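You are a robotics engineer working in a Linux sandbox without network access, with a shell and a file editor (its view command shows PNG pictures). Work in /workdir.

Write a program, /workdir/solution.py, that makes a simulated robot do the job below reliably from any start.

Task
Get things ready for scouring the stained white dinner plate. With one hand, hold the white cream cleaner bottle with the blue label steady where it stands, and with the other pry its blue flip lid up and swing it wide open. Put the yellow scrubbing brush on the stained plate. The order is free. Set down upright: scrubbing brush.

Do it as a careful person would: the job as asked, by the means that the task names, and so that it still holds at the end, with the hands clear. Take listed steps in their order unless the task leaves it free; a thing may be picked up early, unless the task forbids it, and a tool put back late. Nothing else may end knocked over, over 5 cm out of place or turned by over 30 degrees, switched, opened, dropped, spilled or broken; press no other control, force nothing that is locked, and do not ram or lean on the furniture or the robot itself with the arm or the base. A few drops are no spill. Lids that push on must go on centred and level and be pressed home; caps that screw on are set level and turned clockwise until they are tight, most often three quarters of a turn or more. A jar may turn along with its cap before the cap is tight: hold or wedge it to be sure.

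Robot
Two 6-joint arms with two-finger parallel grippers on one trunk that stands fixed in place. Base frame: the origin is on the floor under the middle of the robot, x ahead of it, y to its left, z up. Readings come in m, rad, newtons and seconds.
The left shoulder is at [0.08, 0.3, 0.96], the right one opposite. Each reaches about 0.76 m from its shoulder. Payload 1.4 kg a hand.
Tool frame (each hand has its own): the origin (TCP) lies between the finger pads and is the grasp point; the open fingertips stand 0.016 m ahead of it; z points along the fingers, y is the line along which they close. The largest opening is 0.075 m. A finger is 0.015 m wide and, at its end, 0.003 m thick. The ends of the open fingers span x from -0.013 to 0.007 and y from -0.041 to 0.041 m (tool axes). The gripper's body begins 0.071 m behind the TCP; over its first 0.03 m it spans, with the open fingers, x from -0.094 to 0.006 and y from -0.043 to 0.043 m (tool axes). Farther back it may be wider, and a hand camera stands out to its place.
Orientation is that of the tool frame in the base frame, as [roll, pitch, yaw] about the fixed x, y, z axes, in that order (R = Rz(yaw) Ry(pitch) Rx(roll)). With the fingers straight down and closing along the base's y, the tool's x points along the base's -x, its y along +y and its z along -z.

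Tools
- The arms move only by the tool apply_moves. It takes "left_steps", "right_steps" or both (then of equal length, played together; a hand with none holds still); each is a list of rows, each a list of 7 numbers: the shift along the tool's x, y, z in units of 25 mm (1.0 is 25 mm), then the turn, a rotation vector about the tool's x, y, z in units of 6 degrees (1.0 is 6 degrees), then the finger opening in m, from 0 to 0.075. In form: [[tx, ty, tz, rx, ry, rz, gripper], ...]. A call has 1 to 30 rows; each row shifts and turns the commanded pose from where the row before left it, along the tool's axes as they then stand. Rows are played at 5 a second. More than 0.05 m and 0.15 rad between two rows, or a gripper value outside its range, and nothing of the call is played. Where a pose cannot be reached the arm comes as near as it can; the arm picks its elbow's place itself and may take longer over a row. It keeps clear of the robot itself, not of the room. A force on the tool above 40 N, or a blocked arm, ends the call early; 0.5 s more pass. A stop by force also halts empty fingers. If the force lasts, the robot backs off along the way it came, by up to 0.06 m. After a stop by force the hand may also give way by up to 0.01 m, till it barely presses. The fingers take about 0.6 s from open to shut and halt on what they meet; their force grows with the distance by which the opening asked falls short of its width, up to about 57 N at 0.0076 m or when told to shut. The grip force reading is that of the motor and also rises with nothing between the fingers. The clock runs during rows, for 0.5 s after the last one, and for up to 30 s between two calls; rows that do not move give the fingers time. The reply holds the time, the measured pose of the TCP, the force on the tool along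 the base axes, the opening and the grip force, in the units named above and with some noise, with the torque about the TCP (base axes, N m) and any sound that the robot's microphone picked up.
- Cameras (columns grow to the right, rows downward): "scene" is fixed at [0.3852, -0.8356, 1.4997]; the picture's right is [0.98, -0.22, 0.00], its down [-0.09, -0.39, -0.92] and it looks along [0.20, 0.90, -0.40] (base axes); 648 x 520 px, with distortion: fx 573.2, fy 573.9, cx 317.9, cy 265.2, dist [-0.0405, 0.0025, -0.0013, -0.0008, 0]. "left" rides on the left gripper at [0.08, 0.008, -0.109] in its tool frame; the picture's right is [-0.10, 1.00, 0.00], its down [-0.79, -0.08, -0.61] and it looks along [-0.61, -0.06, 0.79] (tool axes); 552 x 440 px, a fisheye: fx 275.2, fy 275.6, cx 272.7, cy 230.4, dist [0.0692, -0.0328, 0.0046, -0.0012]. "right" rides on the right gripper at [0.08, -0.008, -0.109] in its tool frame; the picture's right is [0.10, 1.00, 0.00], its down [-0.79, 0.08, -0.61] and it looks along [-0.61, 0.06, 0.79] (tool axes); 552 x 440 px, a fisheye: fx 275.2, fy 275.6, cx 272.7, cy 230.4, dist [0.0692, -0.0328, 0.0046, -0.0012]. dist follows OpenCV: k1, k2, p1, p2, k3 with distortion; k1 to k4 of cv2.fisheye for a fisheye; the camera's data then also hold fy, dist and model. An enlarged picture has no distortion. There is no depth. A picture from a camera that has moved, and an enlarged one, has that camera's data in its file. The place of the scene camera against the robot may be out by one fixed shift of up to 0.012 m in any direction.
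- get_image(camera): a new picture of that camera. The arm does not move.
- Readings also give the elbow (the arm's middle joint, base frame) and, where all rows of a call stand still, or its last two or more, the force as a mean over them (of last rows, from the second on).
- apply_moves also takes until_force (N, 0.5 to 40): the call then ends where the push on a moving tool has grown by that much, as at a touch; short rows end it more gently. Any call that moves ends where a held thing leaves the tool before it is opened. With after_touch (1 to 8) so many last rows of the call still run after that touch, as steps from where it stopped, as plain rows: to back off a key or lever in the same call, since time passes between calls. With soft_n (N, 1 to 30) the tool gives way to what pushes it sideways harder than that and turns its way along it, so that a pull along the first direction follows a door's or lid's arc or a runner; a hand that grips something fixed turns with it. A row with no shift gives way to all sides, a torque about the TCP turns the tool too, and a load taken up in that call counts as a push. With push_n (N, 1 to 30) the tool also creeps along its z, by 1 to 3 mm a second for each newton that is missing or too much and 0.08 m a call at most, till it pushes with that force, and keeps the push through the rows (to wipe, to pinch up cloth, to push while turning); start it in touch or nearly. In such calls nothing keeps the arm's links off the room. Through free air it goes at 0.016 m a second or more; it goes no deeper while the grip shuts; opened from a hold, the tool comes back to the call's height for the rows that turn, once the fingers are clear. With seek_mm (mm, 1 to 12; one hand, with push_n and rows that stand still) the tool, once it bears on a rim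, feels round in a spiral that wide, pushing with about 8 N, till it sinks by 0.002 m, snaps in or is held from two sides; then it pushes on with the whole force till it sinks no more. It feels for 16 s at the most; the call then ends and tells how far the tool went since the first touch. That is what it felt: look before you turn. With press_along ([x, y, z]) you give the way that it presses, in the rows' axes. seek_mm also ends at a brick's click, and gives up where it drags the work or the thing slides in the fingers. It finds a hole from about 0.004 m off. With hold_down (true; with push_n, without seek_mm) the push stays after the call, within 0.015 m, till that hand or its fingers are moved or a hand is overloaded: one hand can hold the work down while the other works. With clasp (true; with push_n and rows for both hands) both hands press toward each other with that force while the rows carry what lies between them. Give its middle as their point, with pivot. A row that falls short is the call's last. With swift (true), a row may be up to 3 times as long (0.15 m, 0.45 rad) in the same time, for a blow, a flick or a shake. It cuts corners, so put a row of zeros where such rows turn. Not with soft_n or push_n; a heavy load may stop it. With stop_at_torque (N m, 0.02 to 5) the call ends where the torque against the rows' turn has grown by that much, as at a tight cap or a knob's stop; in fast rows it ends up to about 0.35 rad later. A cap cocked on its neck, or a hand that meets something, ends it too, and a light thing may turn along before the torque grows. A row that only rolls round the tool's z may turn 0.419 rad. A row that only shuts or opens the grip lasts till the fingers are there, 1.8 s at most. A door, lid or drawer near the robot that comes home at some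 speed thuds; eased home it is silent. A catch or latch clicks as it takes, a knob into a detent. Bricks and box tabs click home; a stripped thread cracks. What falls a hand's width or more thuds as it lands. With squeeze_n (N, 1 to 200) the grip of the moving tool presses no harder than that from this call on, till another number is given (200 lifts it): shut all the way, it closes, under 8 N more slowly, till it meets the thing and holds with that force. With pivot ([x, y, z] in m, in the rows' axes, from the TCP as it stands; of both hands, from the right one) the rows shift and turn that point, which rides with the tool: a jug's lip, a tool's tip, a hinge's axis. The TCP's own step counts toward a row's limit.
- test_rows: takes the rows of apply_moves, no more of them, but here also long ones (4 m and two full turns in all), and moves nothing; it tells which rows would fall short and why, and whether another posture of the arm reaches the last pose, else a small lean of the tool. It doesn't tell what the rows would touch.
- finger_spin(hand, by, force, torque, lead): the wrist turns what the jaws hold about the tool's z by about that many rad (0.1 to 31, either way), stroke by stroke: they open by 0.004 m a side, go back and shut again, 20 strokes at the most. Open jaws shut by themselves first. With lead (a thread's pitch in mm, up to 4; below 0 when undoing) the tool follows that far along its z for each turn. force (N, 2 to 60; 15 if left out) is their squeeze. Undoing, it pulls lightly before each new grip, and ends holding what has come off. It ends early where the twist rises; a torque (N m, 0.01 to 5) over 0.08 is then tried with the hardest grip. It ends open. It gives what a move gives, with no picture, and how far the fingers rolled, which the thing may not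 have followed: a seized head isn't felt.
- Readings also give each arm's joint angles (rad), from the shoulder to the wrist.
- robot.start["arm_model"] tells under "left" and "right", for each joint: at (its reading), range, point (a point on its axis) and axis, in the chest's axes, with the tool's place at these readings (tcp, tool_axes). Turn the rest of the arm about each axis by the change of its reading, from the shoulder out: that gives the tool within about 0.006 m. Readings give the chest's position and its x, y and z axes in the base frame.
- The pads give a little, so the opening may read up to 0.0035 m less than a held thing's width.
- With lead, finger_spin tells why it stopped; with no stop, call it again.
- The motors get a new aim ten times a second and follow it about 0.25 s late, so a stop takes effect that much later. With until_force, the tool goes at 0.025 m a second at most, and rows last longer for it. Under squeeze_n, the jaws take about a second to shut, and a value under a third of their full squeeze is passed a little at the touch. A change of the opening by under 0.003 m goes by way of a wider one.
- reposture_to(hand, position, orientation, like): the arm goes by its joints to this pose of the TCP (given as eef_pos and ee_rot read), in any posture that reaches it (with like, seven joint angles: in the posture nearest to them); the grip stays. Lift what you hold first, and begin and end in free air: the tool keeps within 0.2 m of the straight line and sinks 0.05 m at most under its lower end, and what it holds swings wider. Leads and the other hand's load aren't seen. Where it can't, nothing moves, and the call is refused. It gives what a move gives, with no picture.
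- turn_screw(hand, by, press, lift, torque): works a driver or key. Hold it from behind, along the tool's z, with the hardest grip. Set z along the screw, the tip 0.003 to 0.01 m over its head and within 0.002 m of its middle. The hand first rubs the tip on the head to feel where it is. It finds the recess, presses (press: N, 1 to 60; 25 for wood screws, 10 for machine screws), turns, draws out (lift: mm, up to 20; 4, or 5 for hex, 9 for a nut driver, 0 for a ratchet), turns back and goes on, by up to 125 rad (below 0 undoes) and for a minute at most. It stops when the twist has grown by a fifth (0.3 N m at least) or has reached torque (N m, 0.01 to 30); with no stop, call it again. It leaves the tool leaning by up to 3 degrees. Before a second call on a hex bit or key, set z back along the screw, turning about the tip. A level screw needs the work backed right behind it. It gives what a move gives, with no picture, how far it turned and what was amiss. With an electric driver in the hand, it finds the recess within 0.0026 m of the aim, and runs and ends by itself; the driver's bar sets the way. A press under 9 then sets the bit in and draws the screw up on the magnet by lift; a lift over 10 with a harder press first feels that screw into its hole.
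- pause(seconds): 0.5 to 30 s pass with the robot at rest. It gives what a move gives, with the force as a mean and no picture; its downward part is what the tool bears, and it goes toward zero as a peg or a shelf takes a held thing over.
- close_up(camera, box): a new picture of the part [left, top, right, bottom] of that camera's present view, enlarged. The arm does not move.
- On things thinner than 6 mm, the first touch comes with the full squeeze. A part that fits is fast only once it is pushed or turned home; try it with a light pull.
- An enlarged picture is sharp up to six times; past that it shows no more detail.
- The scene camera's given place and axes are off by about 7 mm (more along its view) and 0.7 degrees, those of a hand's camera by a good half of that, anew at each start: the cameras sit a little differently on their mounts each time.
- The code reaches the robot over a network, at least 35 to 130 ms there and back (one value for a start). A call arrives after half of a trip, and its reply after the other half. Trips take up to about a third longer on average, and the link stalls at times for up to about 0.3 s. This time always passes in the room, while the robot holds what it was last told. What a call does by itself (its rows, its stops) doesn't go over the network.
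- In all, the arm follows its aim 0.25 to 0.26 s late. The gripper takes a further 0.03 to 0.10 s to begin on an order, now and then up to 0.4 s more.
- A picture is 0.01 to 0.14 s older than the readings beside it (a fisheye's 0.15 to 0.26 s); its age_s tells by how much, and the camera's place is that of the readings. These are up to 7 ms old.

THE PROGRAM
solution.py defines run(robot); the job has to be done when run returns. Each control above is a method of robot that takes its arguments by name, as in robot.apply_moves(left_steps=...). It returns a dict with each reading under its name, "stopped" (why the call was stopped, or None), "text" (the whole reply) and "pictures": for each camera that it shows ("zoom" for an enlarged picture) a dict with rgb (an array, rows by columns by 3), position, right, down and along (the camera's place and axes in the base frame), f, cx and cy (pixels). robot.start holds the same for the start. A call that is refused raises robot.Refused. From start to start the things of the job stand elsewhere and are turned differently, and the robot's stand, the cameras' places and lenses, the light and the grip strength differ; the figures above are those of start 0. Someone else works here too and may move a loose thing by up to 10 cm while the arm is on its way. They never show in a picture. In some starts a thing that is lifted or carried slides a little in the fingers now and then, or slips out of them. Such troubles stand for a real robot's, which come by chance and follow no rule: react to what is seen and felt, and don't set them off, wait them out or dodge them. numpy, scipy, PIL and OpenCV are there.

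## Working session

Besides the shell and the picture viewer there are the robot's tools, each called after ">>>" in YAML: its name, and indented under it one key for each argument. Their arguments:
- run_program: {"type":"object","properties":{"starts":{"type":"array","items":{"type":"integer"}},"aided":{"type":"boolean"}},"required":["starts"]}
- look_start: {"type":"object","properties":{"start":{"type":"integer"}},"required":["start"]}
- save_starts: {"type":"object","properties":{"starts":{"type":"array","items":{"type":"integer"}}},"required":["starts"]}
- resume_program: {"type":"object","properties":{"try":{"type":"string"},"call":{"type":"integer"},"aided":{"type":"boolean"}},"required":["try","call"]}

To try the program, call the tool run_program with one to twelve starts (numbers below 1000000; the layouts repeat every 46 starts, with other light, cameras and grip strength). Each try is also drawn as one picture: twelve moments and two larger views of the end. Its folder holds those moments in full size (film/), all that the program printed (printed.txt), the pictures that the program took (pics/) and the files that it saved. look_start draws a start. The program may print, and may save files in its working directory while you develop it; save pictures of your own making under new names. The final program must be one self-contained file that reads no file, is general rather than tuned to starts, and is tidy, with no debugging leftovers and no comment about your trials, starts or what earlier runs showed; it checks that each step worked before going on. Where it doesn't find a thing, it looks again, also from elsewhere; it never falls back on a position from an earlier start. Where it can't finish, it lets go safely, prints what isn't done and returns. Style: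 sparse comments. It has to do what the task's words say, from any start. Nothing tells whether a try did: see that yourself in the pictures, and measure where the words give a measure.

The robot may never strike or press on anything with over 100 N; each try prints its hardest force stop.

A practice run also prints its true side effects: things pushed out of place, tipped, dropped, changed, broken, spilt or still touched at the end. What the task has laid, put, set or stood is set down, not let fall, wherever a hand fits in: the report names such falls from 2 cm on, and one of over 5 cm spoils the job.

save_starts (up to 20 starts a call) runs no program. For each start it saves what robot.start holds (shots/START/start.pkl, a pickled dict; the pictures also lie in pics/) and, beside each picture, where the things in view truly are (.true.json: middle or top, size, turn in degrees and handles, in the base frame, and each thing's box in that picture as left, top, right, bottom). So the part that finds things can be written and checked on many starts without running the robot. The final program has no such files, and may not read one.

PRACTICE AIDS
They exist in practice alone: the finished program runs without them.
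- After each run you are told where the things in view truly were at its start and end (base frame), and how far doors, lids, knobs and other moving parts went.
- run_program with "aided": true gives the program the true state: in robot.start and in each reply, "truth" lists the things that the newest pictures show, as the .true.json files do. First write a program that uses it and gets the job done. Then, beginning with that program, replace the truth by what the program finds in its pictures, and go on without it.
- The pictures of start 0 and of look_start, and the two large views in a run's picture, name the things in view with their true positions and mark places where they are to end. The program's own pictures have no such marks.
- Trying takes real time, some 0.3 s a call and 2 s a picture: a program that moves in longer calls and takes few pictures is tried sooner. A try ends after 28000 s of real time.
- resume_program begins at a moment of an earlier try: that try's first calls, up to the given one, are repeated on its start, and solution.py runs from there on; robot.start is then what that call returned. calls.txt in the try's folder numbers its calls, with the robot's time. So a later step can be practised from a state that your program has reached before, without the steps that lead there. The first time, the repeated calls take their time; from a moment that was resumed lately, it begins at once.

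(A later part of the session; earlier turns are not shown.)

```bash
cd /workdir && cat src/3_robot.py
```

```text
# ---------------------------------------------------------------- the robot

class Trouble(Exception):
    """A step did not work."""


class Camera:
    def __init__(self, robot, name):
        self.robot, self.name, self.lens, self.error = robot, name, None, np.zeros(3)

    def view(self, pose, points=None, margin=0.0):
        """The whole picture, or an enlarged one round the points. The pose is that of what carries the camera."""
        error = pose[:3, :3] @ self.error
        if points is None or self.lens is None:
            view = View(self.robot.get_image(camera=self.name)["pictures"][self.name], error)
            self.lens = view.moved(inv(pose))
            if points is None:
                return view
        box = self.lens.moved(pose).box(points, margin)
        return View(self.robot.close_up(camera=self.name, box=box)["pictures"]["zoom"], error)


class Arm:
    def __init__(self, robot, side):
        self.robot, self.side, self.name = robot, side, "left" if side > 0 else "right"
        self.camera = Camera(robot, self.name)
        self.rest = shift([0.27, 0.3 * side, 1.15]) @ tool(-25 * side, 48)
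        self.aside = shift([0.22, 0.52 * side, 1.28]) @ tool(60 * side, -15)
        self.read(robot.start)
        self.aim, self.bias = self.pose, np.eye(4)  # the commanded pose is bias @ aim
        self.jaw, self.wide, self.exit, self.touching = OPEN, OPEN, None, False

    def read(self, reply):
        self.pose = shift(reply[self.name + "_eef_pos"])
        self.pose[:3, :3] = Rotation.from_euler("xyz", reply[self.name + "_ee_rot"]).as_matrix()
        self.opening = reply[self.name + "_opening"]

    def view(self, points=None, margin=0.0):
        return self.camera.view(self.pose, points, margin)

    def solid(self):
        return limbs(self.side, posture(self.side, self.pose)[0], self.opening)

    def play(self, rows, **options):
        for k in range(0, len(rows), 30):
            reply = self.robot.apply_moves(**{self.name + "_steps": rows[k:k + 30]}, **options)
            self.read(reply)
            if reply["stopped"] or any("out of reach" in key for key in reply):
                self.aim, self.bias = self.pose, np.eye(4)
                if reply["stopped"]:
                    raise Trouble(f"the {self.name} hand was stopped: {reply['stopped']}")
                return

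    def move(self, *poses, step=0.012, turn=4.0):
        rows = []
        for goal in (reachable(self.side, T) for T in poses):
            offset, rotation = difference(self.aim, goal)
            n = int(max(norm(offset) / step, norm(rotation) / turn)) + 1
            shifts = offset / n @ spin(rotation, np.arange(n) / n)[:, :3, :3]
            rows += [[*(row / 0.025), *(rotation / n / 6), self.jaw] for row in shifts]
            self.aim = goal
        self.play(np.array(rows).tolist())

    def jaws(self, opening, squeeze=200):
        self.jaw, self.wide = opening, opening or self.wide
        self.play([[0, 0, 0, 0, 0, 0, opening]] * 3, squeeze_n=squeeze)

    def settle(self, goal):
        """Goes there, shakes off the joints' friction and makes up for the rest; gives how far off it stays."""
        for _ in range(3):
            goal = reachable(self.side, goal)
            q = posture(self.side, goal)[0]
            sway = np.outer([1, -0.9, 0.75, -0.6, 0.45, -0.3, 0.15, 0, 0], [0.8, 0.8, -1.1, 1.4, -1.8, 2.2])
            self.move(goal)
            self.move(*links(self.side, q + sway)[2], step=0.04, turn=8)
            command = self.bias @ self.aim
            stretch = (command - self.pose)[:3, 3]
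            excess = stretch - np.clip(stretch, -0.009, [0.009, 0.009, 0.024])  # more than friction and sag explain
            self.aim, self.touching = shift(excess) @ self.pose, excess.any()
            self.bias = command @ inv(self.aim)
            offset, rotation = difference(self.pose, goal)
            if norm(offset) < 0.002 and norm(rotation) < 1.5:
                break
        return norm(offset)

    def route(self, goal, obstacles):
        return route(self.side, self.aim, reachable(self.side, goal), self.opening, obstacles)

    def travel(self, *poses):
        """Moves fast and comes to rest, since a picture is older than its readings."""
        self.move(*poses, poses[-1], poses[-1], step=0.035, turn=8)

    def carry(self, *poses):
        """Goes from pose to pose, making up for how far the arm sags."""
        for pose in poses:
            self.move(shift(0.9 * (self.aim - self.pose)[2, 3] * Z) @ pose, step=0.02)

    def slide(self, end):
        """Draws what the hand holds to a pose, making up for how far the arm trails, and then stops pulling."""
        for _ in range(4):
            self.move(shift((self.aim - self.pose)[:3, 3] * [0.9, 0.9, 0]) @ end, step=0.005, turn=2)
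        self.move(shift((self.pose - end)[:3, 3] * [1, 1, 0]) @ end)

    def lower(self):
        """Goes down till what the hand holds bears on something."""
        for _ in range(14):
            before = self.pose[2, 3]
            self.move(shift(-0.01 * Z) @ self.aim, step=0.005)
            if before - self.pose[2, 3] < 0.005 and self.pose[2, 3] - self.aim[2, 3] > 0.012:
                break
        self.move(shift((self.pose[2, 3] - self.aim[2, 3] - 0.003) * Z) @ self.aim)

    def prepare(self):
        """Rises clear of the counter and checks its camera against its own fingertips."""
        x, y, z = self.pose[:3, 3]
        self.travel(shift([min(x, 0.27), y, max(z, 0.93)]) @ tool(0, 80), shift([0.26, y, max(z, 1.05)]) @ tool(0, 65),
                    self.rest, shift([0.27, 0.38 * self.side, 1.25]) @ tool(15 * self.side, 10))
        for pose in (self.aside, self.aside @ spin(Y, -20), self.aside @ spin(X, 25 * self.side)):
            self.travel(pose)
            error = mount_error(self.view(apply(self.pose, FINGERTIPS), 0.028).moved(inv(self.pose)))
            if error is not None:
                self.camera.error = error
                break
        self.travel(self.rest)


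class Job:
    def __init__(self, robot):
        self.arms = {side: Arm(robot, side) for side in (1, -1)}
        self.scene = Camera(robot, "scene")
        self.known, self.glimpses, self.holder, self.home, self.origin = {}, {}, None, None, None
        self.set_down, self.lid_touched, self.failed_pries, self.alarms, self.short = False, False, 0, 0, 0.0

    def obstacles(self, side=None, but=None):
        things = [thing.solid(x) for thing, x in self.known.items() if thing is not but]
        return np.vstack(things + ([self.arms[-side].solid()] if side else []))

    # ------------------------------------------------------------ looking

    def lookouts(self):
        """The fixed camera, the hands' cameras, then all again with the arms elsewhere."""
        yield self.scene, np.eye(4)
        for arm in self.arms.values():
            yield arm.camera, arm.pose
        for arm in self.arms.values():
            arm.exit = 0.0, 0.0
            arm.travel(arm.aside)
            yield self.scene, np.eye(4)
            for heading in (0, -50):
                arm.travel(arm.rest, shift(arm.rest[:3, 3]) @ tool(heading * arm.side, 58))
                yield arm.camera, arm.pose
            self.withdraw(arm)

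    def look(self, thing, camera, pose):
        """The quality and the parameters of the thing's best fit from one lookout."""
        fixed, best = camera is self.scene, (0.0, None)
        lean = 1 if fixed and thing is not BRUSH else 4
        spread = [0.1, 0.1, 0.012 if fixed else 0.03, lean, lean, 10, 0.2]
        last = [self.known[thing]] if thing in self.known else []
        for x in last + candidates(camera.view(pose), thing):
            x = np.r_[x[:6], (last or [x])[0][6:]]
            view = camera.view(pose, thing.corners(x), 0.06)
            if fixed and thing is BRUSH:
                view.hide(BOTTLE.solid(self.known[BOTTLE]), x[:3])
            for y, doubt in thing.stances(x):
                quality, y = locate(view, thing, turned(y, thing.yaws), 0.04, spread)
                doubt += 0.01 * max(norm(y[3:5]) - 10, 0) + 5 * max(abs(y[2] - x[2]) - 2.5 * spread[2], 0)
                best = max(best, (quality * thing.whole(view, y) - doubt, y), key=lambda item: item[0])
                if best[0] > 0.8:
                    break
            if best[0] > thing.sure:
                break
        quality, x = best
        if quality > thing.sure and thing is PLATE and fixed:
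            camera.error[2] += COUNTER - x[2]
        if quality > thing.likely and thing is BOTTLE and self.lid_touched:
            x[6] = locate_lid(camera.view(pose, x[:3] + 0.01 * Z, 0.07), x, [x[6], *LID_ANGLES])[1][6]
        return best

    def find(self, thing):
        quality, x = self.glimpses.pop(thing, (0.0, None))
        for n, (camera, pose) in enumerate(self.lookouts()):
            better, seen = self.look(thing, camera, pose)
            if better > quality:
                agrees = quality > thing.likely and norm((seen - x)[:2]) < 0.08 and norm((seen - x)[6:]) < 30
                if agrees and thing is BRUSH and camera is not self.scene:  # a hand's camera misjudges far places
                    seen[:2] = x[:2]
                quality, x = better, seen
            if quality > (thing.sure if n < 2 or thing is PLATE else thing.likely):
                break
        for arm in self.arms.values():
            self.withdraw(arm)
        if quality <= thing.likely:
            raise Trouble(f"the {thing.name} is not to be seen")
        if thing is BRUSH and (norm(x[3:5]) > 6 or self.off_centre(x) < 0.06):  # wholly or partly on the plate
            self.known[thing] = np.r_[x[:2], COUNTER + 0.008, x[3:]]
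        else:
            self.known[thing] = np.r_[standing(thing, x, x[5])[:6], x[6:]]

    def drift(self, thing):
        """How far the fixed camera sees a thing moved since it was found."""
        x = self.known[thing]
        arms = np.vstack([arm.solid() for arm in self.arms.values()])
        view = self.scene.view(np.eye(4), thing.corners(x), 0.11).hide(arms, x[:3])
        guesses = turned(x, x[5] + np.array([0, -20, 20]))
        quality, now = locate(view, thing, guesses, 0.11, [0.1, 0.1, 0.004, 1, 1, 10, 0.2])
        moved = (now - x)[:3] * [1, 1, 0]
        return moved * (quality > 0.72 and norm(moved) > 0.025)

    def expect(self, thing):
        """Breaks off if the thing has been moved; after a few such alarms, the hand's own sight decides."""
        if self.alarms < 3 and self.drift(thing).any():
            self.alarms += 1
            if thing is BOTTLE:
                self.home = None
            raise Trouble(f"the {thing.name} has been moved")

    def hand_view(self, arm, x, points, margin):
        view = arm.view(points, margin)
        return view if self.holder is None else view.hide(carried(frame(x), self.holder) + [0, 0, 0, 0.004], x[:3])

    def sight(self, arm, thing, x, radius):
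        """The thing's parameters as this hand sees them."""
        view = self.hand_view(arm, x, thing.corners(x), radius + 0.01)
        spread = [radius / 2] * 3 + ([4, 4, 5, 0.2] if radius > 0.03 else [1.5, 1.5, 2, 0.2])
        guesses = [x] + [np.r_[x[:3] + d, x[3:]] for d in product((-radius / 4, radius / 4), repeat=3)]
        quality, seen = locate(view, thing, guesses, radius, spread)
        if quality < thing.least:
            raise Trouble(f"the {arm.name} hand does not see the {thing.name} where it was")
        return seen

    def sight_lid(self, arm, x, angles):
        view = self.hand_view(arm, x, CAP.corners(x), 0.022)
        quality, seen = locate_lid(view, x, angles)
        if quality < 0.7 and self.lid_touched:
            quality, seen = locate_lid(view, x, [*angles, *LID_ANGLES])
        if quality < 0.4:
            raise Trouble(f"the {arm.name} hand does not see the lid")
        self.known[BOTTLE][6] = seen[6]
        return seen

    # ------------------------------------------------------------ coming and going

    def approach(self, arm, thing, grip, loose=True):
        """Brings the open fingers to a grip, by sight; gives the thing's parameters as this hand sees them."""
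        x, arm.exit = self.known[thing], (0.0, 0.0)
        path = arm.route(backed(thing.pose(x) @ grip, STANDOFF, 0.02), self.obstacles(arm.side))
        for leg in (path[:13], path[13:]):
            arm.travel(*leg)
            if loose:
                self.expect(thing)
        x = self.sight(arm, thing, x, 0.05)
        for distance in (0.07, 0.035, 0):
            arm.exit = STANDOFF - distance, 0.02
            if arm.settle(backed(thing.pose(x) @ grip, distance)) > 0.014:
                raise Trouble(f"something is in the {arm.name} hand's way")
            if distance:
                x = self.sight(arm, thing, x, 0.015)
        return x

    def withdraw(self, arm):
        if arm.exit is not None:
            distance, rise = arm.exit
            arm.jaws(arm.wide)
            arm.move(backed(arm.aim, distance / 2), backed(arm.aim, distance, rise))
            arm.exit = 0.0, 0.0
            arm.travel(*arm.route(arm.rest, self.obstacles(arm.side)))
            arm.exit = None

    # ------------------------------------------------------------ the brush

    def off_centre(self, brush):
        return norm(brush[:2] - self.known[PLATE][:2])

    def brush_placed(self):
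        brush = self.known[BRUSH]
        return self.off_centre(brush) < 0.06 and BRUSH.pose(brush)[2, 2] > np.cos(np.radians(15))

    def brush_short(self):
        return self.brush_placed() and self.off_centre(self.known[BRUSH]) > 0.015

    def grasp_brush(self, arm, plan, squeeze=200):
        arm.jaws(plan.opening)
        try:
            seen = self.approach(arm, BRUSH, plan.grip)
        except Trouble:
            quality, x = self.look(BRUSH, arm.camera, arm.pose)
            self.glimpses[BRUSH] = min(quality, BRUSH.sure), x
            raise
        if BRUSH.upright(self.known[BRUSH]):
            arm.exit = 0.02, 0.07
        arm.jaws(0, squeeze)
        if not 0.013 < arm.opening < plan.opening - 0.012:
            raise Trouble("the fingers missed the brush")
        return seen

    def place_brush(self):
        """One carry of the brush: onto the plate, or a step toward that."""
        brush, self.set_down = self.known[BRUSH], False
        if self.origin is None:
            self.origin = brush
        obstacles = {side: self.obstacles(side, BRUSH) for side in self.arms}
        if BRUSH.upright(brush):
            plan = plan_placing(brush, self.known[PLATE], self.origin, obstacles)
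        else:
            plan = plan_righting(brush, self.origin, obstacles)
        if plan.cost > 40:
            raise Trouble("the brush or the plate is out of reach")
        arm = self.arms[plan.side]
        seen = self.grasp_brush(arm, plan)
        try:
            self.carry_brush(arm, plan.grip, plan.spot, seen[2] - brush[2])
        finally:
            if arm.opening > 0.012:
                arm.lower()
            held = arm.pose @ inv(plan.grip)
            self.known[BRUSH] = standing(BRUSH, apply(held, BRUSH.middle)[0], azimuth(held[:3, 0]))
        self.set_down = True

    def carry_brush(self, arm, grip, spot, height_error):
        """Brings the held brush over the spot and corrects by what the fixed camera sees."""
        start, drop = shift(LIFT * Z) @ arm.aim, BRUSH.pose(spot) @ grip
        end = BRUSH.pose(spot) @ inv(BRUSH.pose(self.known[BRUSH])) @ start
        end[:3, 3] = drop[:3, 3] + (height_error + COUNTER + LIFT - spot[2]) * Z
        arm.carry(start, *(between(start, end, share) for share in np.linspace(0, 1, 8)))
        arm.settle(end)
        drift = self.drift(PLATE) if spot[2] > COUNTER else np.zeros(3)
        x = np.r_[spot[:3] + (arm.pose - drop)[:3, 3], spot[3:]]
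        view = self.scene.view(np.eye(4), BRUSH.corners(x), 0.06)
        quality, found = locate(view, BRUSH, [x], 0.05, [0.02, 0.02, 0.02, 5, 5, 6, 0.2])
        miss = spot[:3] + drift - (found if quality > 0.5 else x)[:3]
        arm.settle(shift(miss * [1, 1, 0]) @ arm.aim)

    def centre_brush(self):
        """Slides the brush off the rim into the middle of a plate that was too far to carry it to."""
        brush = self.known[BRUSH]
        plan = plan_centring(brush, self.known[PLATE], {side: self.obstacles(side, BRUSH) for side in self.arms})
        if plan.cost > 25:
            raise Trouble("the plate's middle is out of reach")
        arm = self.arms[plan.side]
        self.grasp_brush(arm, plan, 16)
        end = BRUSH.pose(plan.spot) @ inv(BRUSH.pose(brush)) @ arm.pose
        end[2, 3] = arm.pose[2, 3]
        arm.slide(end)
        arm.lower()
        self.known[BRUSH] = plan.spot

    # ------------------------------------------------------------ the bottle

    def lid_open(self):
        return self.known[BOTTLE][6] > 120

    def check_reach(self, arm, pose):
        if shortfall(arm.side, pose) > 0.01:
            self.short = shortfall(arm.side, pose) + 0.01
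            raise Trouble(f"the bottle is too far for the {arm.name} hand")

    def grasp_bottle(self, arm, grip):
        arm.jaws(OPEN)
        seen = self.approach(arm, BOTTLE, grip)
        self.check_reach(arm, frame(seen) @ grip)
        if self.home is None:
            self.home = self.known[BOTTLE].copy()
        arm.jaws(0, 40)
        if not 0.03 < arm.opening < 0.072:
            raise Trouble("the fingers missed the bottle")
        return seen

    def slide_bottle(self, goal):
        bottle, obstacles = self.known[BOTTLE], self.obstacles(but=BOTTLE)
        side = min(self.arms, key=lambda side: norm(bottle[:3] - trunk(side)))
        cost = grip_costs(side, bottle, obstacles) + grip_costs(side, goal, obstacles)
        if cost.min() > 40:
            raise Trouble("the bottle is out of reach")
        arm = self.arms[side]
        seen = self.grasp_bottle(arm, GRIPS[cost.argmin()])
        arm.slide(frame(seen + goal - bottle) @ inv(frame(seen)) @ arm.pose)
        self.known[BOTTLE] = np.r_[goal[:6], bottle[6]]

    def open_lid(self):
        bottle, obstacles = self.known[BOTTLE], self.obstacles(but=BOTTLE)
        short, self.short = self.short, 0.0
        place, side, grip = nearest_hold(bottle, obstacles, short)
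        if side is None:
            raise Trouble("the bottle is out of reach of one hand")
        if short or norm(place - bottle) > 0.025:  # less may be the fixed camera's error, so the hand tries first
            return self.slide_bottle(place)
        holder, opener = self.arms[side], self.arms[-side]
        seen = self.grasp_bottle(holder, grip)
        holder.move(shift(-0.015 * Z) @ holder.aim)
        self.holder = carried(inv(frame(seen)), holder.solid())
        try:
            self.swing_lid(opener)
        finally:
            self.holder = None
            self.withdraw(opener)
            holder.move(shift(0.015 * Z) @ holder.aim)
            self.straighten(holder, opener)

    def straighten(self, holder, opener):
        """A stroke can tip the bottle in the grip, about the line of its hinge; if so, this stands it up again."""
        x, pivot = self.known[BOTTLE], holder.pose[:3, 3]
        guesses = [np.r_[x[:3], -angle * frame(x)[:2, 0], x[5:]] for angle in (0, 6, 12, 18)]
        view = opener.view(BOTTLE.corners(x), 0.07).hide(holder.solid(), x[:3])
        quality, seen = locate(view, BOTTLE, guesses, 0.05, [0.03, 0.03, 0.03, 10, 10, 5, 0.2])
        if quality > BOTTLE.likely and norm(seen[3:5]) > 7:
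            holder.move(frame(np.r_[pivot, -seen[3:5], 0]) @ shift(-pivot) @ holder.aim, turn=2)

    def swing_lid(self, arm):
        """Pinches the lid by its sides and turns it about its hinge, stroke by stroke, as far as the wrist allows."""
        def stroke(x):
            holder = carried(frame(x), self.holder) + [0, 0, 0, berth]
            return plan_stroke(arm.side, x, self.obstacles(but=BOTTLE), holder)[1:]

        berth = 0.0
        arm.jaws(0.06)
        x = self.approach(arm, BOTTLE, pinches(self.known[BOTTLE][6], *stroke(self.known[BOTTLE])[:2]), loose=False)
        x, idle, lead = self.sight_lid(arm, x, LID_ANGLES if self.lid_touched else [0]), 0, 0.003
        while x[6] < 143 and idle < 4:
            heading, tilt, turn = stroke(x)
            height = PRY_HEIGHTS[self.failed_pries % len(PRY_HEIGHTS)]
            for _ in range(4):
                pinch = frame(x) @ pinches(x[6], heading, tilt, height)
                offset, rotation = difference(arm.pose, pinch)
                if norm(offset) < (0.0015 if x[6] < 15 else 0.003) and norm(rotation) < 4:
                    break
                arm.settle(pinch)
                x = self.sight_lid(arm, x, [x[6]])
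                if arm.touching and berth < 0.01:
                    berth += 0.004
                    heading, tilt, turn = stroke(x)
            before, self.lid_touched = x[6], True
            arm.jaws(0, 200 if before < 15 else 10)
            turn = min(turn, 152 - before) if arm.opening > 0.028 else 0
            if turn:
                share = np.linspace(0, 1, 13)[1:]
                onward = (frame(x) @ CAP.swing(before + turn))[:3, 2]  # the lead takes up the arm's play
                arm.move(*(along(onward, lead * share) @ frame(x) @ CAP.swing(turn * share) @ inv(frame(x)) @ arm.aim))
            arm.jaws(0.06)
            x[6] = before + 0.95 * turn
            x = self.sight_lid(arm, x, before + np.linspace(0, turn + 8, 7) if turn else LID_ANGLES)
            lead = min(lead + 0.005 * (before >= 15 and x[6] < before + turn / 2), 0.013)
            if x[6] < before + 5:
                idle += 1
                self.check_reach(arm, pinch)
            self.failed_pries += x[6] < 6

    # ------------------------------------------------------------ the whole

    def survey(self):
        for thing in (PLATE, BOTTLE, BRUSH):
            self.find(thing)

    def bottle_home(self):
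        moved = np.zeros(7) if self.home is None else self.known[BOTTLE] - self.home
        return norm(moved[:2]) < 0.028 and abs(wrap(moved[5])) < 18

    def attempt(self, step):
        """Runs a step and brings both hands back; tells whether it met no trouble."""
        fine = True
        for action in [step] + [lambda arm=arm: self.withdraw(arm) for arm in self.arms.values()] * 2:
            try:
                action()
            except (Trouble, self.scene.robot.Refused, ValueError, cv2.error) as trouble:
                print(trouble)
                fine = False
        return fine

    def work(self):
        goals = ((lambda: self.brush_placed() and self.set_down, self.place_brush, 9),
                 (lambda: not self.brush_short(), self.centre_brush, 2),
                 (self.lid_open, self.open_lid, 7),
                 (self.bottle_home, lambda: self.slide_bottle(self.home), 2))
        tries = [0] * len(goals)
        while self.attempt(self.survey) or self.attempt(self.survey):
            due = [k for k, (done, _, limit) in enumerate(goals) if tries[k] < limit and not done()]
            if not due:
                return True
            tries[due[0]] += 1
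            self.attempt(goals[due[0]][1])
        return False


def run(robot):
    job = Job(robot)
    for arm in job.arms.values():
        job.attempt(arm.prepare)
    if not job.work():
        print("Not done: the things could not all be found, so the job is unfinished or unchecked.")
        return
    if not job.brush_placed():
        print("Not done: the brush does not stand on the plate.")
    if not job.lid_open():
        print("Not done: the bottle's lid is not wide open.")
    if not job.bottle_home():
        print("Not done: the bottle is not back in its place.")
```

```bash
cd /workdir && cat src/2_plan.py
```

```text
# ---------------------------------------------------------------- arms and plans

UPPER, FORE, WRIST, BEND = 0.264, 0.2521, 0.074, 13.8
TCP = np.array([0.0435, 0, 0.1666])
LOWEST, HIGHEST = np.array([-147, -88, 0, -88, -88, -118]), np.array([147, 118, 175, 88, 88, 118])
OPEN, STANDOFF, LIFT = 0.075, 0.09, 0.058
PRY_HEIGHTS = 0.0025, 0.0045, 0.001, 0.006


def tool(heading, tilt):
    """Fingers toward the heading, tilted down, closing level."""
    return spin(Z, heading) @ spin(Y, 90 + np.asarray(tilt))


def trunk(side):
    return np.array([0.06, 0.3 * side, 0.96])


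def posture(side, T):
    """Joint angles (degrees) for tool poses, and how much reach (m) the arm has to spare there."""
    x, y, z = (T[..., :3, k] for k in range(3))
    w = apply(T, -TCP)[..., 0, :] - trunk(side)
    out = unit(w * [1, 1, 0])
    pitch = (np.arctan2((z * out).sum(-1), z[..., 2]) + 1) % (2 * np.pi) - 1
    r, h = (w * out).sum(-1) - 0.02 - WRIST * np.sin(pitch), w[..., 2] - WRIST * np.cos(pitch)
    elbow = np.arccos(np.clip((r * r + h * h - UPPER ** 2 - FORE ** 2) / (2 * UPPER * FORE), -1, 1))
    lean = np.arctan2(r, h) - np.arctan2(FORE * np.sin(elbow), UPPER + FORE * np.cos(elbow))
    axis = out * np.cos(pitch)[..., None] - Z * np.sin(pitch)[..., None]
    swivel = np.arcsin(np.clip((z * np.cross(Z, out)).sum(-1), -1, 1))
    roll = np.arctan2(-(y * axis).sum(-1), (x * axis).sum(-1))
    q = np.stack([np.arctan2(w[..., 1], w[..., 0]), lean, elbow, pitch - lean - elbow, swivel, roll], -1)
    return np.degrees(q) + [0, 0, BEND, -BEND, 0, 0], UPPER + FORE - np.hypot(r, h)


def links(side, q):
    """Frames of the forearm, the wrist and the tool."""
    q = np.moveaxis(q, -1, 0)
    shoulder = shift(trunk(side)) @ spin(Z, q[0]) @ shift(0.02 * X) @ spin(Y, q[1])
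    forearm = shoulder @ shift(UPPER * Z) @ spin(Y, q[2] - BEND)
    wrist = forearm @ shift(FORE * Z) @ spin(Y, q[3] + BEND) @ shift(WRIST * Z)
    return forearm, wrist, wrist @ spin(X, -q[4]) @ spin(Z, q[5]) @ shift(TCP)


FOREARM = np.array([[0, 0, z, 0.045] for z in np.linspace(0, FORE, 5)])
MOTORS = np.array([[0, 0, 0, 0.038], [-0.07, 0, 0, 0.04]])
PALM = np.array([[x, y, -0.086, 0.019] for x in (-0.077, -0.044, -0.011) for y in (-0.03, 0, 0.03)]
                + [[-0.0435, 0, -0.125, 0.033], [0.02, 0, -0.115, 0.014]]
                + [[0.05, 0, -0.115, 0.012], [0.08, 0, -0.109, 0.022]])
SIGHTLINE = np.linspace([0.07, 0, -0.095, 0], [0.015, 0, -0.02, 0], 8)
FINGER = [(0.009, 0.006, 1), (-0.012, 0.008, 2), (-0.036, 0.012, 3), (-0.06, 0.015, 4)]


def limbs(side, q, opening=None):
    """Balls that fill an arm; without an opening, the fingers are left out."""
    fingers = [[0.005 - r - (0.009 - z) * k / max(n - 1, 1), s * (opening / 2 + r), z, r]
               for z, r, n in FINGER for k in range(n) for s in (-1, 1) if opening is not None]
    shapes = FOREARM, MOTORS, np.vstack([PALM] + fingers)
    return np.concatenate([carried(T, balls) for T, balls in zip(links(side, q), shapes)], -2)


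def gap(balls, others):
    flat = balls.reshape(-1, 4)
    nearest = (cdist(flat[:, :3], others[:, :3]) - others[:, 3]).min(1) - flat[:, 3]
    return nearest.reshape(balls.shape[:-1]).min(-1)


def headroom(balls):
    return (balls[..., 2] - balls[..., 3]).min(-1) - COUNTER


def unease(room, wanted):
    """No cost with the wanted room to spare, 1 with a third of it, and steeply more below."""
    return (np.maximum(1 - room / wanted, 0) * 1.5) ** 2 + 2000 * np.maximum(0.004 - room, 0)


def strain(side, T, opening, obstacles, target=None):
    """Cost of tool poses. The fingers alone may touch the target."""
    q, reach = posture(side, T)
    slack = np.minimum(reach, 0.002 * np.minimum(q - LOWEST, HIGHEST - q).min(-1))
    cost, near = unease(slack, 0.03), slack > -0.01
    cost = np.where(near, cost, cost + 100)
    if near.any():
        body = limbs(side, q[near], opening)
        cost[near] += unease(headroom(body), 0.025)
        cost[near] += unease(gap(body, obstacles), 0.035)
        if target is not None:
            cost[near] += unease(gap(body[:, :len(FOREARM) + len(MOTORS) + len(PALM)], target), 0.015)
    return cost


def grid(*values):
    return np.array(list(product(*values)), float).T


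def route(side, start, goal, opening, obstacles):
    """Tool poses along the cheapest of many two-leg paths of the joints."""
    a, b = posture(side, np.stack([start, goal]))[0]
    detours = np.random.default_rng(0).normal(size=(150, 6)) * [15, 20, 20, 20, 10, 0] * np.c_[np.linspace(0, 1.5, 150)]
    via, t = ((a + b) / 2 + detours)[:, None], np.c_[np.linspace(0, 1, 11)[1:]]
    q = np.concatenate([a + (via - a) * t, via + (b - via) * t], 1)
    body, poses = limbs(side, q, opening), links(side, q)[2]
    cost = unease(gap(body, obstacles), 0.08) + unease(headroom(body), 0.05)
    cost += unease(0.002 * np.minimum(q - LOWEST - [0, 0, BEND, 0, 0, 0], HIGHEST - q).min(-1), 0.02)
    cost += unease(poses[..., 0, 3] - 0.15, 0.05) + unease(1.45 - body[..., 2].max(-1), 0.05)
    return poses[np.argmin(cost.mean(1) + 0.003 * norm(detours, axis=1))]


def shortfall(side, T):
    """How far a pose lies beyond the reach of a bent arm; a straight one reads its own friction as a great force."""
    return max(0.0065 - posture(side, T)[1], 0)


def reachable(side, T):
    return shift(shortfall(side, T) * unit(trunk(side) - T[:3, 3])) @ T


def difference(a, b):
    """Shift and turn (degrees) from pose a to pose b, in a's axes."""
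    d = inv(a) @ b
    return d[:3, 3], np.degrees(Rotation.from_matrix(d[:3, :3]).as_rotvec())


def between(a, b, share):
    """The pose that lies this share of the way from a to b."""
    T = shift(a[:3, 3] + share * (b - a)[..., :3, 3])
    turn = Rotation.from_matrix(a[:3, :3].T @ b[..., :3, :3]).as_rotvec()
    T[..., :3, :3] = a[:3, :3] @ Rotation.from_rotvec(share * turn).as_matrix()
    return T


def backed(T, distance, rise=0.0):
    """The pose drawn back along the fingers, but never downward."""
    return shift(rise * Z - distance * unit(np.minimum(T[..., :3, 2], [1, 1, 0]))) @ T


Grips = namedtuple("Grips", "poses costs opening")  # tool poses in the brush's frame
Carry = namedtuple("Carry", "cost side grip opening spot", defaults=[None] * 4)


def astride():
    """Over the handle of a standing brush."""
    tilts = 16, 20, 25, 30, 37, 45, 55, 68
    end, roll, tilt, offset = grid((0, 180), range(-36, 37, 12), tilts, (0, 0.016, 0.032))
    poses = shift(BRUSH.bar) @ spin(Z, end) @ along(-X, offset) @ spin(X, roll) @ shift(-0.004 * Z) @ tool(0, tilt)
    return Grips(poses, 20 * offset + abs(tilt - 37) / 60 + (roll / 20) ** 2, 0.06)


def looped(brush, point, leans, opening):
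    """With one finger in the loop of a fallen brush; the finger's flare must pass the handle's legs."""
    way, (skew, lean, roll) = np.sign(brush[6]), grid(range(-63, 64, 9), leans, (-90, 90))
    poses = shift(np.multiply(point, [1, way, 1])) @ spin(X, way * lean) @ tool(skew - 90 * way, 0) @ spin(Z, roll)
    costs = (skew / 45) ** 2 + ((lean - 5) / 20) ** 2 + 100 * (way * poses[:, 1, 0] > 0.5)
    return Grips(poses @ shift(-0.008 * Z), costs, opening)


def pick_costs(side, brush, grips, obstacles):
    picks = BRUSH.pose(brush) @ grips.poses
    cost = grips.costs + strain(side, picks, grips.opening, obstacles[side], BRUSH.solid(brush))
    return cost + 0.5 * strain(side, backed(picks, STANDOFF, 0.02), grips.opening, obstacles[side])


def plan_carry(brush, grips, spots, extra, obstacles):
    """The best hand, grip and spot to set the brush on."""
    goals, plans = np.stack([BRUSH.pose(spot) for spot in spots]), [Carry(np.inf)]
    for side in (1, -1):
        cost = pick_costs(side, brush, grips, obstacles)
        for k in np.flatnonzero(cost < min(20, cost.min() + 8)):
            grip = grips.poses[k]
            pick, drops = BRUSH.pose(brush) @ grip, goals @ grip
            way = shift(LIFT * Z) @ np.stack([between(pick, drops, share) for share in (0.15, 0.35, 0.6, 0.8, 1)])
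            swept = carried(way @ inv(grip), BRUSH.balls)
            total = unease(np.minimum(gap(swept, obstacles[side]), headroom(swept)), 0.025)
            total = (total + 0.5 * strain(side, way, 0.03, obstacles[side])).max(0)
            total += cost[k] + extra + 0.5 * strain(side, drops, 0.03, obstacles[side])
            plans.append(Carry(total.min(), side, grip, grips.opening, spots[total.argmin()]))
    return min(plans, key=lambda plan: plan.cost)


def plate_spots(plate, swings):
    """Spots on the plate, the brush's length toward the nearer arm, and their costs."""
    outward = unit(min((plate[:2] - trunk(side)[:2] for side in (1, -1)), key=norm))
    swing, end, short = grid(swings, (0, 180), np.linspace(0, 0.05, 6))
    spots = [[*(plate[:2] - distance * outward), COUNTER + 0.011, 0, 0, azimuth(outward) + turn, 0]
             for distance, turn in zip(short, swing + end)]
    return np.array(spots), (short / 0.02) ** 2 + abs(swing) / 100


def counter_spots(brush, origin, turns, roll, obstacles):
    """Spots near the brush or where it first stood, within easy reach but off the counter's edge, and their costs."""
    places = [brush[:2]] + [origin[:2]] * int(norm((origin - brush)[:2]) > 0.05)
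    offsets = [(0, 0), (0, -0.07), (0, 0.07)] + [(0.02, -0.08), (0.02, 0.08), (0, -0.13), (0, 0.13)] * bool(roll)
    spots = np.array([[np.clip(0.55, x - 0.06, x + 0.02) - back, y + aside, COUNTER, 0, 0, brush[5] + turn, roll]
                      for (x, y), (back, aside), turn in product(places, offsets, turns)])
    room = gap(np.stack([BRUSH.solid(spot) for spot in spots]), np.vstack(list(obstacles.values())))
    return spots, 3 + 10 * norm((spots - brush)[:, :2], axis=1) + unease(room, 0.05)


def plan_placing(brush, plate, origin, obstacles):
    """The carry to the plate or, where no grip suits both ends, to a spot that turns the brush for it."""
    grips = astride()
    direct = plan_carry(brush, grips, *plate_spots(plate, range(-30, 31, 10)), obstacles)
    if direct.cost < 6:
        return direct
    spots, costs = counter_spots(brush, origin, (-90, -60, -30, 30, 60, 90), 0, obstacles)
    costs += [plan_carry(spot, grips, *plate_spots(plate, [0]), obstacles).cost for spot in spots]
    return min(direct, plan_carry(brush, grips, spots, costs, obstacles), key=lambda plan: plan.cost)


def plan_centring(brush, plate, obstacles):
    """The slide that takes the brush nearer the plate's middle; the handle's near corner gives the longest reach."""
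    end, roll, tilt = grid((0, 180), range(-24, 25, 12), (16, 18, 20, 25, 30, 37))
    poses = shift(BRUSH.bar) @ spin(Z, end) @ shift([-0.052, 0, -0.004]) @ spin(X, roll) @ tool(0, tilt)
    grips = Grips(poses @ shift(-0.007 * Z), abs(tilt - 25) / 60 + (roll / 15) ** 2, 0.06)
    spots, extra = plate_spots(plate, range(-30, 31, 10))
    gain = norm(brush[:2] - plate[:2]) - norm(spots[:, :2] - plate[:2], axis=1)
    extra = 3 * extra + (wrap(spots[:, 5] - brush[5]) / 25) ** 2 + 100 * (gain < 0.01)
    ends, plans = np.stack([BRUSH.pose(spot) for spot in spots])[:, None] @ grips.poses, []
    for side in (1, -1):
        cost = pick_costs(side, brush, grips, obstacles) + strain(side, ends, 0.03, obstacles[side]) + extra[:, None]
        n, k = np.unravel_index(cost.argmin(), cost.shape)
        plans.append(Carry(cost[n, k], side, grips.poses[k], grips.opening, spots[n]))
    return min(plans, key=lambda plan: plan.cost)


def plan_righting(brush, origin, obstacles):
    """Stands a fallen brush up by its handle or, where that cannot be had, first shifts it by its block."""
    handle, block = looped(brush, BRUSH.bar, (0, 10, 20), 0.04), looped(brush, BRUSH.block, (-30, -15, 0, 15), 0.066)
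    direct = plan_carry(brush, handle, *counter_spots(brush, origin, range(0, 360, 20), 0, obstacles), obstacles)
    if direct.cost < 9:
        return direct
    spots, costs = counter_spots(brush, origin, range(0, 360, 30), np.sign(brush[6]) * BRUSH.fallen, obstacles)
    costs += [3 + 2 * min(pick_costs(side, spot, handle, obstacles).min() for side in (1, -1)) for spot in spots]
    return min(direct, plan_carry(brush, block, spots, costs, obstacles), key=lambda plan: plan.cost)


def pinches(angle, heading, tilt, height=0.0025):
    """Tool poses, in the bottle's frame, that take the lid by its sides; a shut one just above the seam."""
    if angle < 15:
        return shift(apply(CAP.swing(angle), height * Z)[0]) @ tool(heading, tilt) @ shift([-0.0055, 0, -0.004])
    return shift(apply(CAP.swing(angle), 0.005 * Z)[0] + 0.002 * Z) @ tool(heading, tilt) @ shift(-0.002 * Z)


def plan_stroke(side, bottle, obstacles, holder):
    """Gives (cost, heading and tilt in the bottle's frame, the degrees to swing)."""
    obstacles = np.vstack([obstacles, holder + [0, 0, 0, 0.008]])
    facing, skew, tilt = grid((90, -90), range(-40, 41, 8), range(-30, 61, 6))
    start, plans = pinches(bottle[6], facing + skew, tilt), []
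    cost = (skew / 25) ** 2 + strain(side, frame(bottle) @ start, 0.06, obstacles, BOTTLE.solid(bottle))
    cost += 0.3 * strain(side, backed(frame(bottle) @ start, STANDOFF, 0.02), 0.06, obstacles)
    sightline = carried(frame(bottle) @ start, SIGHTLINE)
    cost += unease(np.maximum(gap(sightline, holder) + 0.02, 0.004), 0.04) * (4 if bottle[6] < 15 else 1)
    worst = 0
    for turn in (12, 24, 36):
        ends = frame(bottle) @ CAP.swing(turn) @ start
        worst = np.maximum(worst, strain(side, ends, 0.04, obstacles, BOTTLE.solid(bottle)))
        middle = tilt + np.sign(facing) * turn / 2
        total = cost + worst + ((middle - 10) / 40) ** 2 + (36 / turn - 1) * (2 if bottle[6] < 15 else 1)
        k = total.argmin()
        plans.append((total[k], facing[k] + skew[k], tilt[k], turn))
    return min(plans)


def bottle_grips():
    """Tool poses in the bottle's frame and their costs: across its flat body or, from any side, round its shoulder."""
    end, skew, tilt, height, depth = grid((0, 180), range(-21, 22, 7), (4, 12, 20), (-0.11, -0.09), (0.002, 0.016))
    body = along(Z, height) @ tool(end + skew, tilt) @ along(-Z, depth)
    costs = (skew / 12) ** 2 + 30 * depth * (1 + abs(skew) / 4) + abs(tilt - 12) / 40
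    heading, tilt, depth = grid(range(0, 360, 12), (-26, -18, -10), (0.002, 0.008))
    shoulder = shift(-0.03 * Z) @ tool(heading, tilt) @ along(-Z, depth)
    return np.vstack([body, shoulder]), np.r_[costs, 4 + 60 * depth]


GRIPS, GRIP_COSTS = bottle_grips()


def grip_costs(side, bottle, obstacles):
    holds = frame(bottle) @ GRIPS
    cost = GRIP_COSTS + strain(side, holds, 0.06, obstacles, BOTTLE.solid(bottle))
    cost += 0.5 * unease(posture(side, holds @ shift(0.01 * Z))[1], 0.005) * (GRIPS[:, 2, 3] > -0.06)
    return cost + 0.5 * strain(side, backed(holds, STANDOFF, 0.02), OPEN, obstacles)


def plan_hold(bottle, obstacles):
    """Gives (cost, side, grip) of the hold that leaves the other hand the most room at the lid."""
    best = 30, None, None
    for side in (1, -1):
        cost = grip_costs(side, bottle, obstacles)
        for k in np.argsort(cost)[:40]:
            total, holder = cost[k], limbs(side, posture(side, frame(bottle) @ GRIPS[k])[0], 0.05)
            for angle, weight in ((0, 1), (112, 0.5), (60, 0.5)):
                if total < best[0]:
                    total += weight * plan_stroke(-side, np.r_[bottle[:6], angle], obstacles, holder)[0]
            if total < best[0]:
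                best = total, side, GRIPS[k]
    return best


def nearest_hold(bottle, obstacles, least):
    """Gives (place, side, grip) for the nearest place, at least so far off, where both hands can work on the bottle."""
    far = max((1, -1), key=lambda side: norm(bottle[:3] - trunk(side)))
    for distance in (0, 0.01, 0.02, 0.03, 0.04, 0.05, 0.06, 0.08, 0.1, 0.14):
        if distance >= least:
            place = np.r_[bottle[:2] + distance * unit((trunk(far) - bottle[:3])[:2]), bottle[2:]]
            cost, side, grip = plan_hold(place, obstacles)
            if side and (cost < 20 or not distance):
                return place, side, grip
    return None, None, None
```

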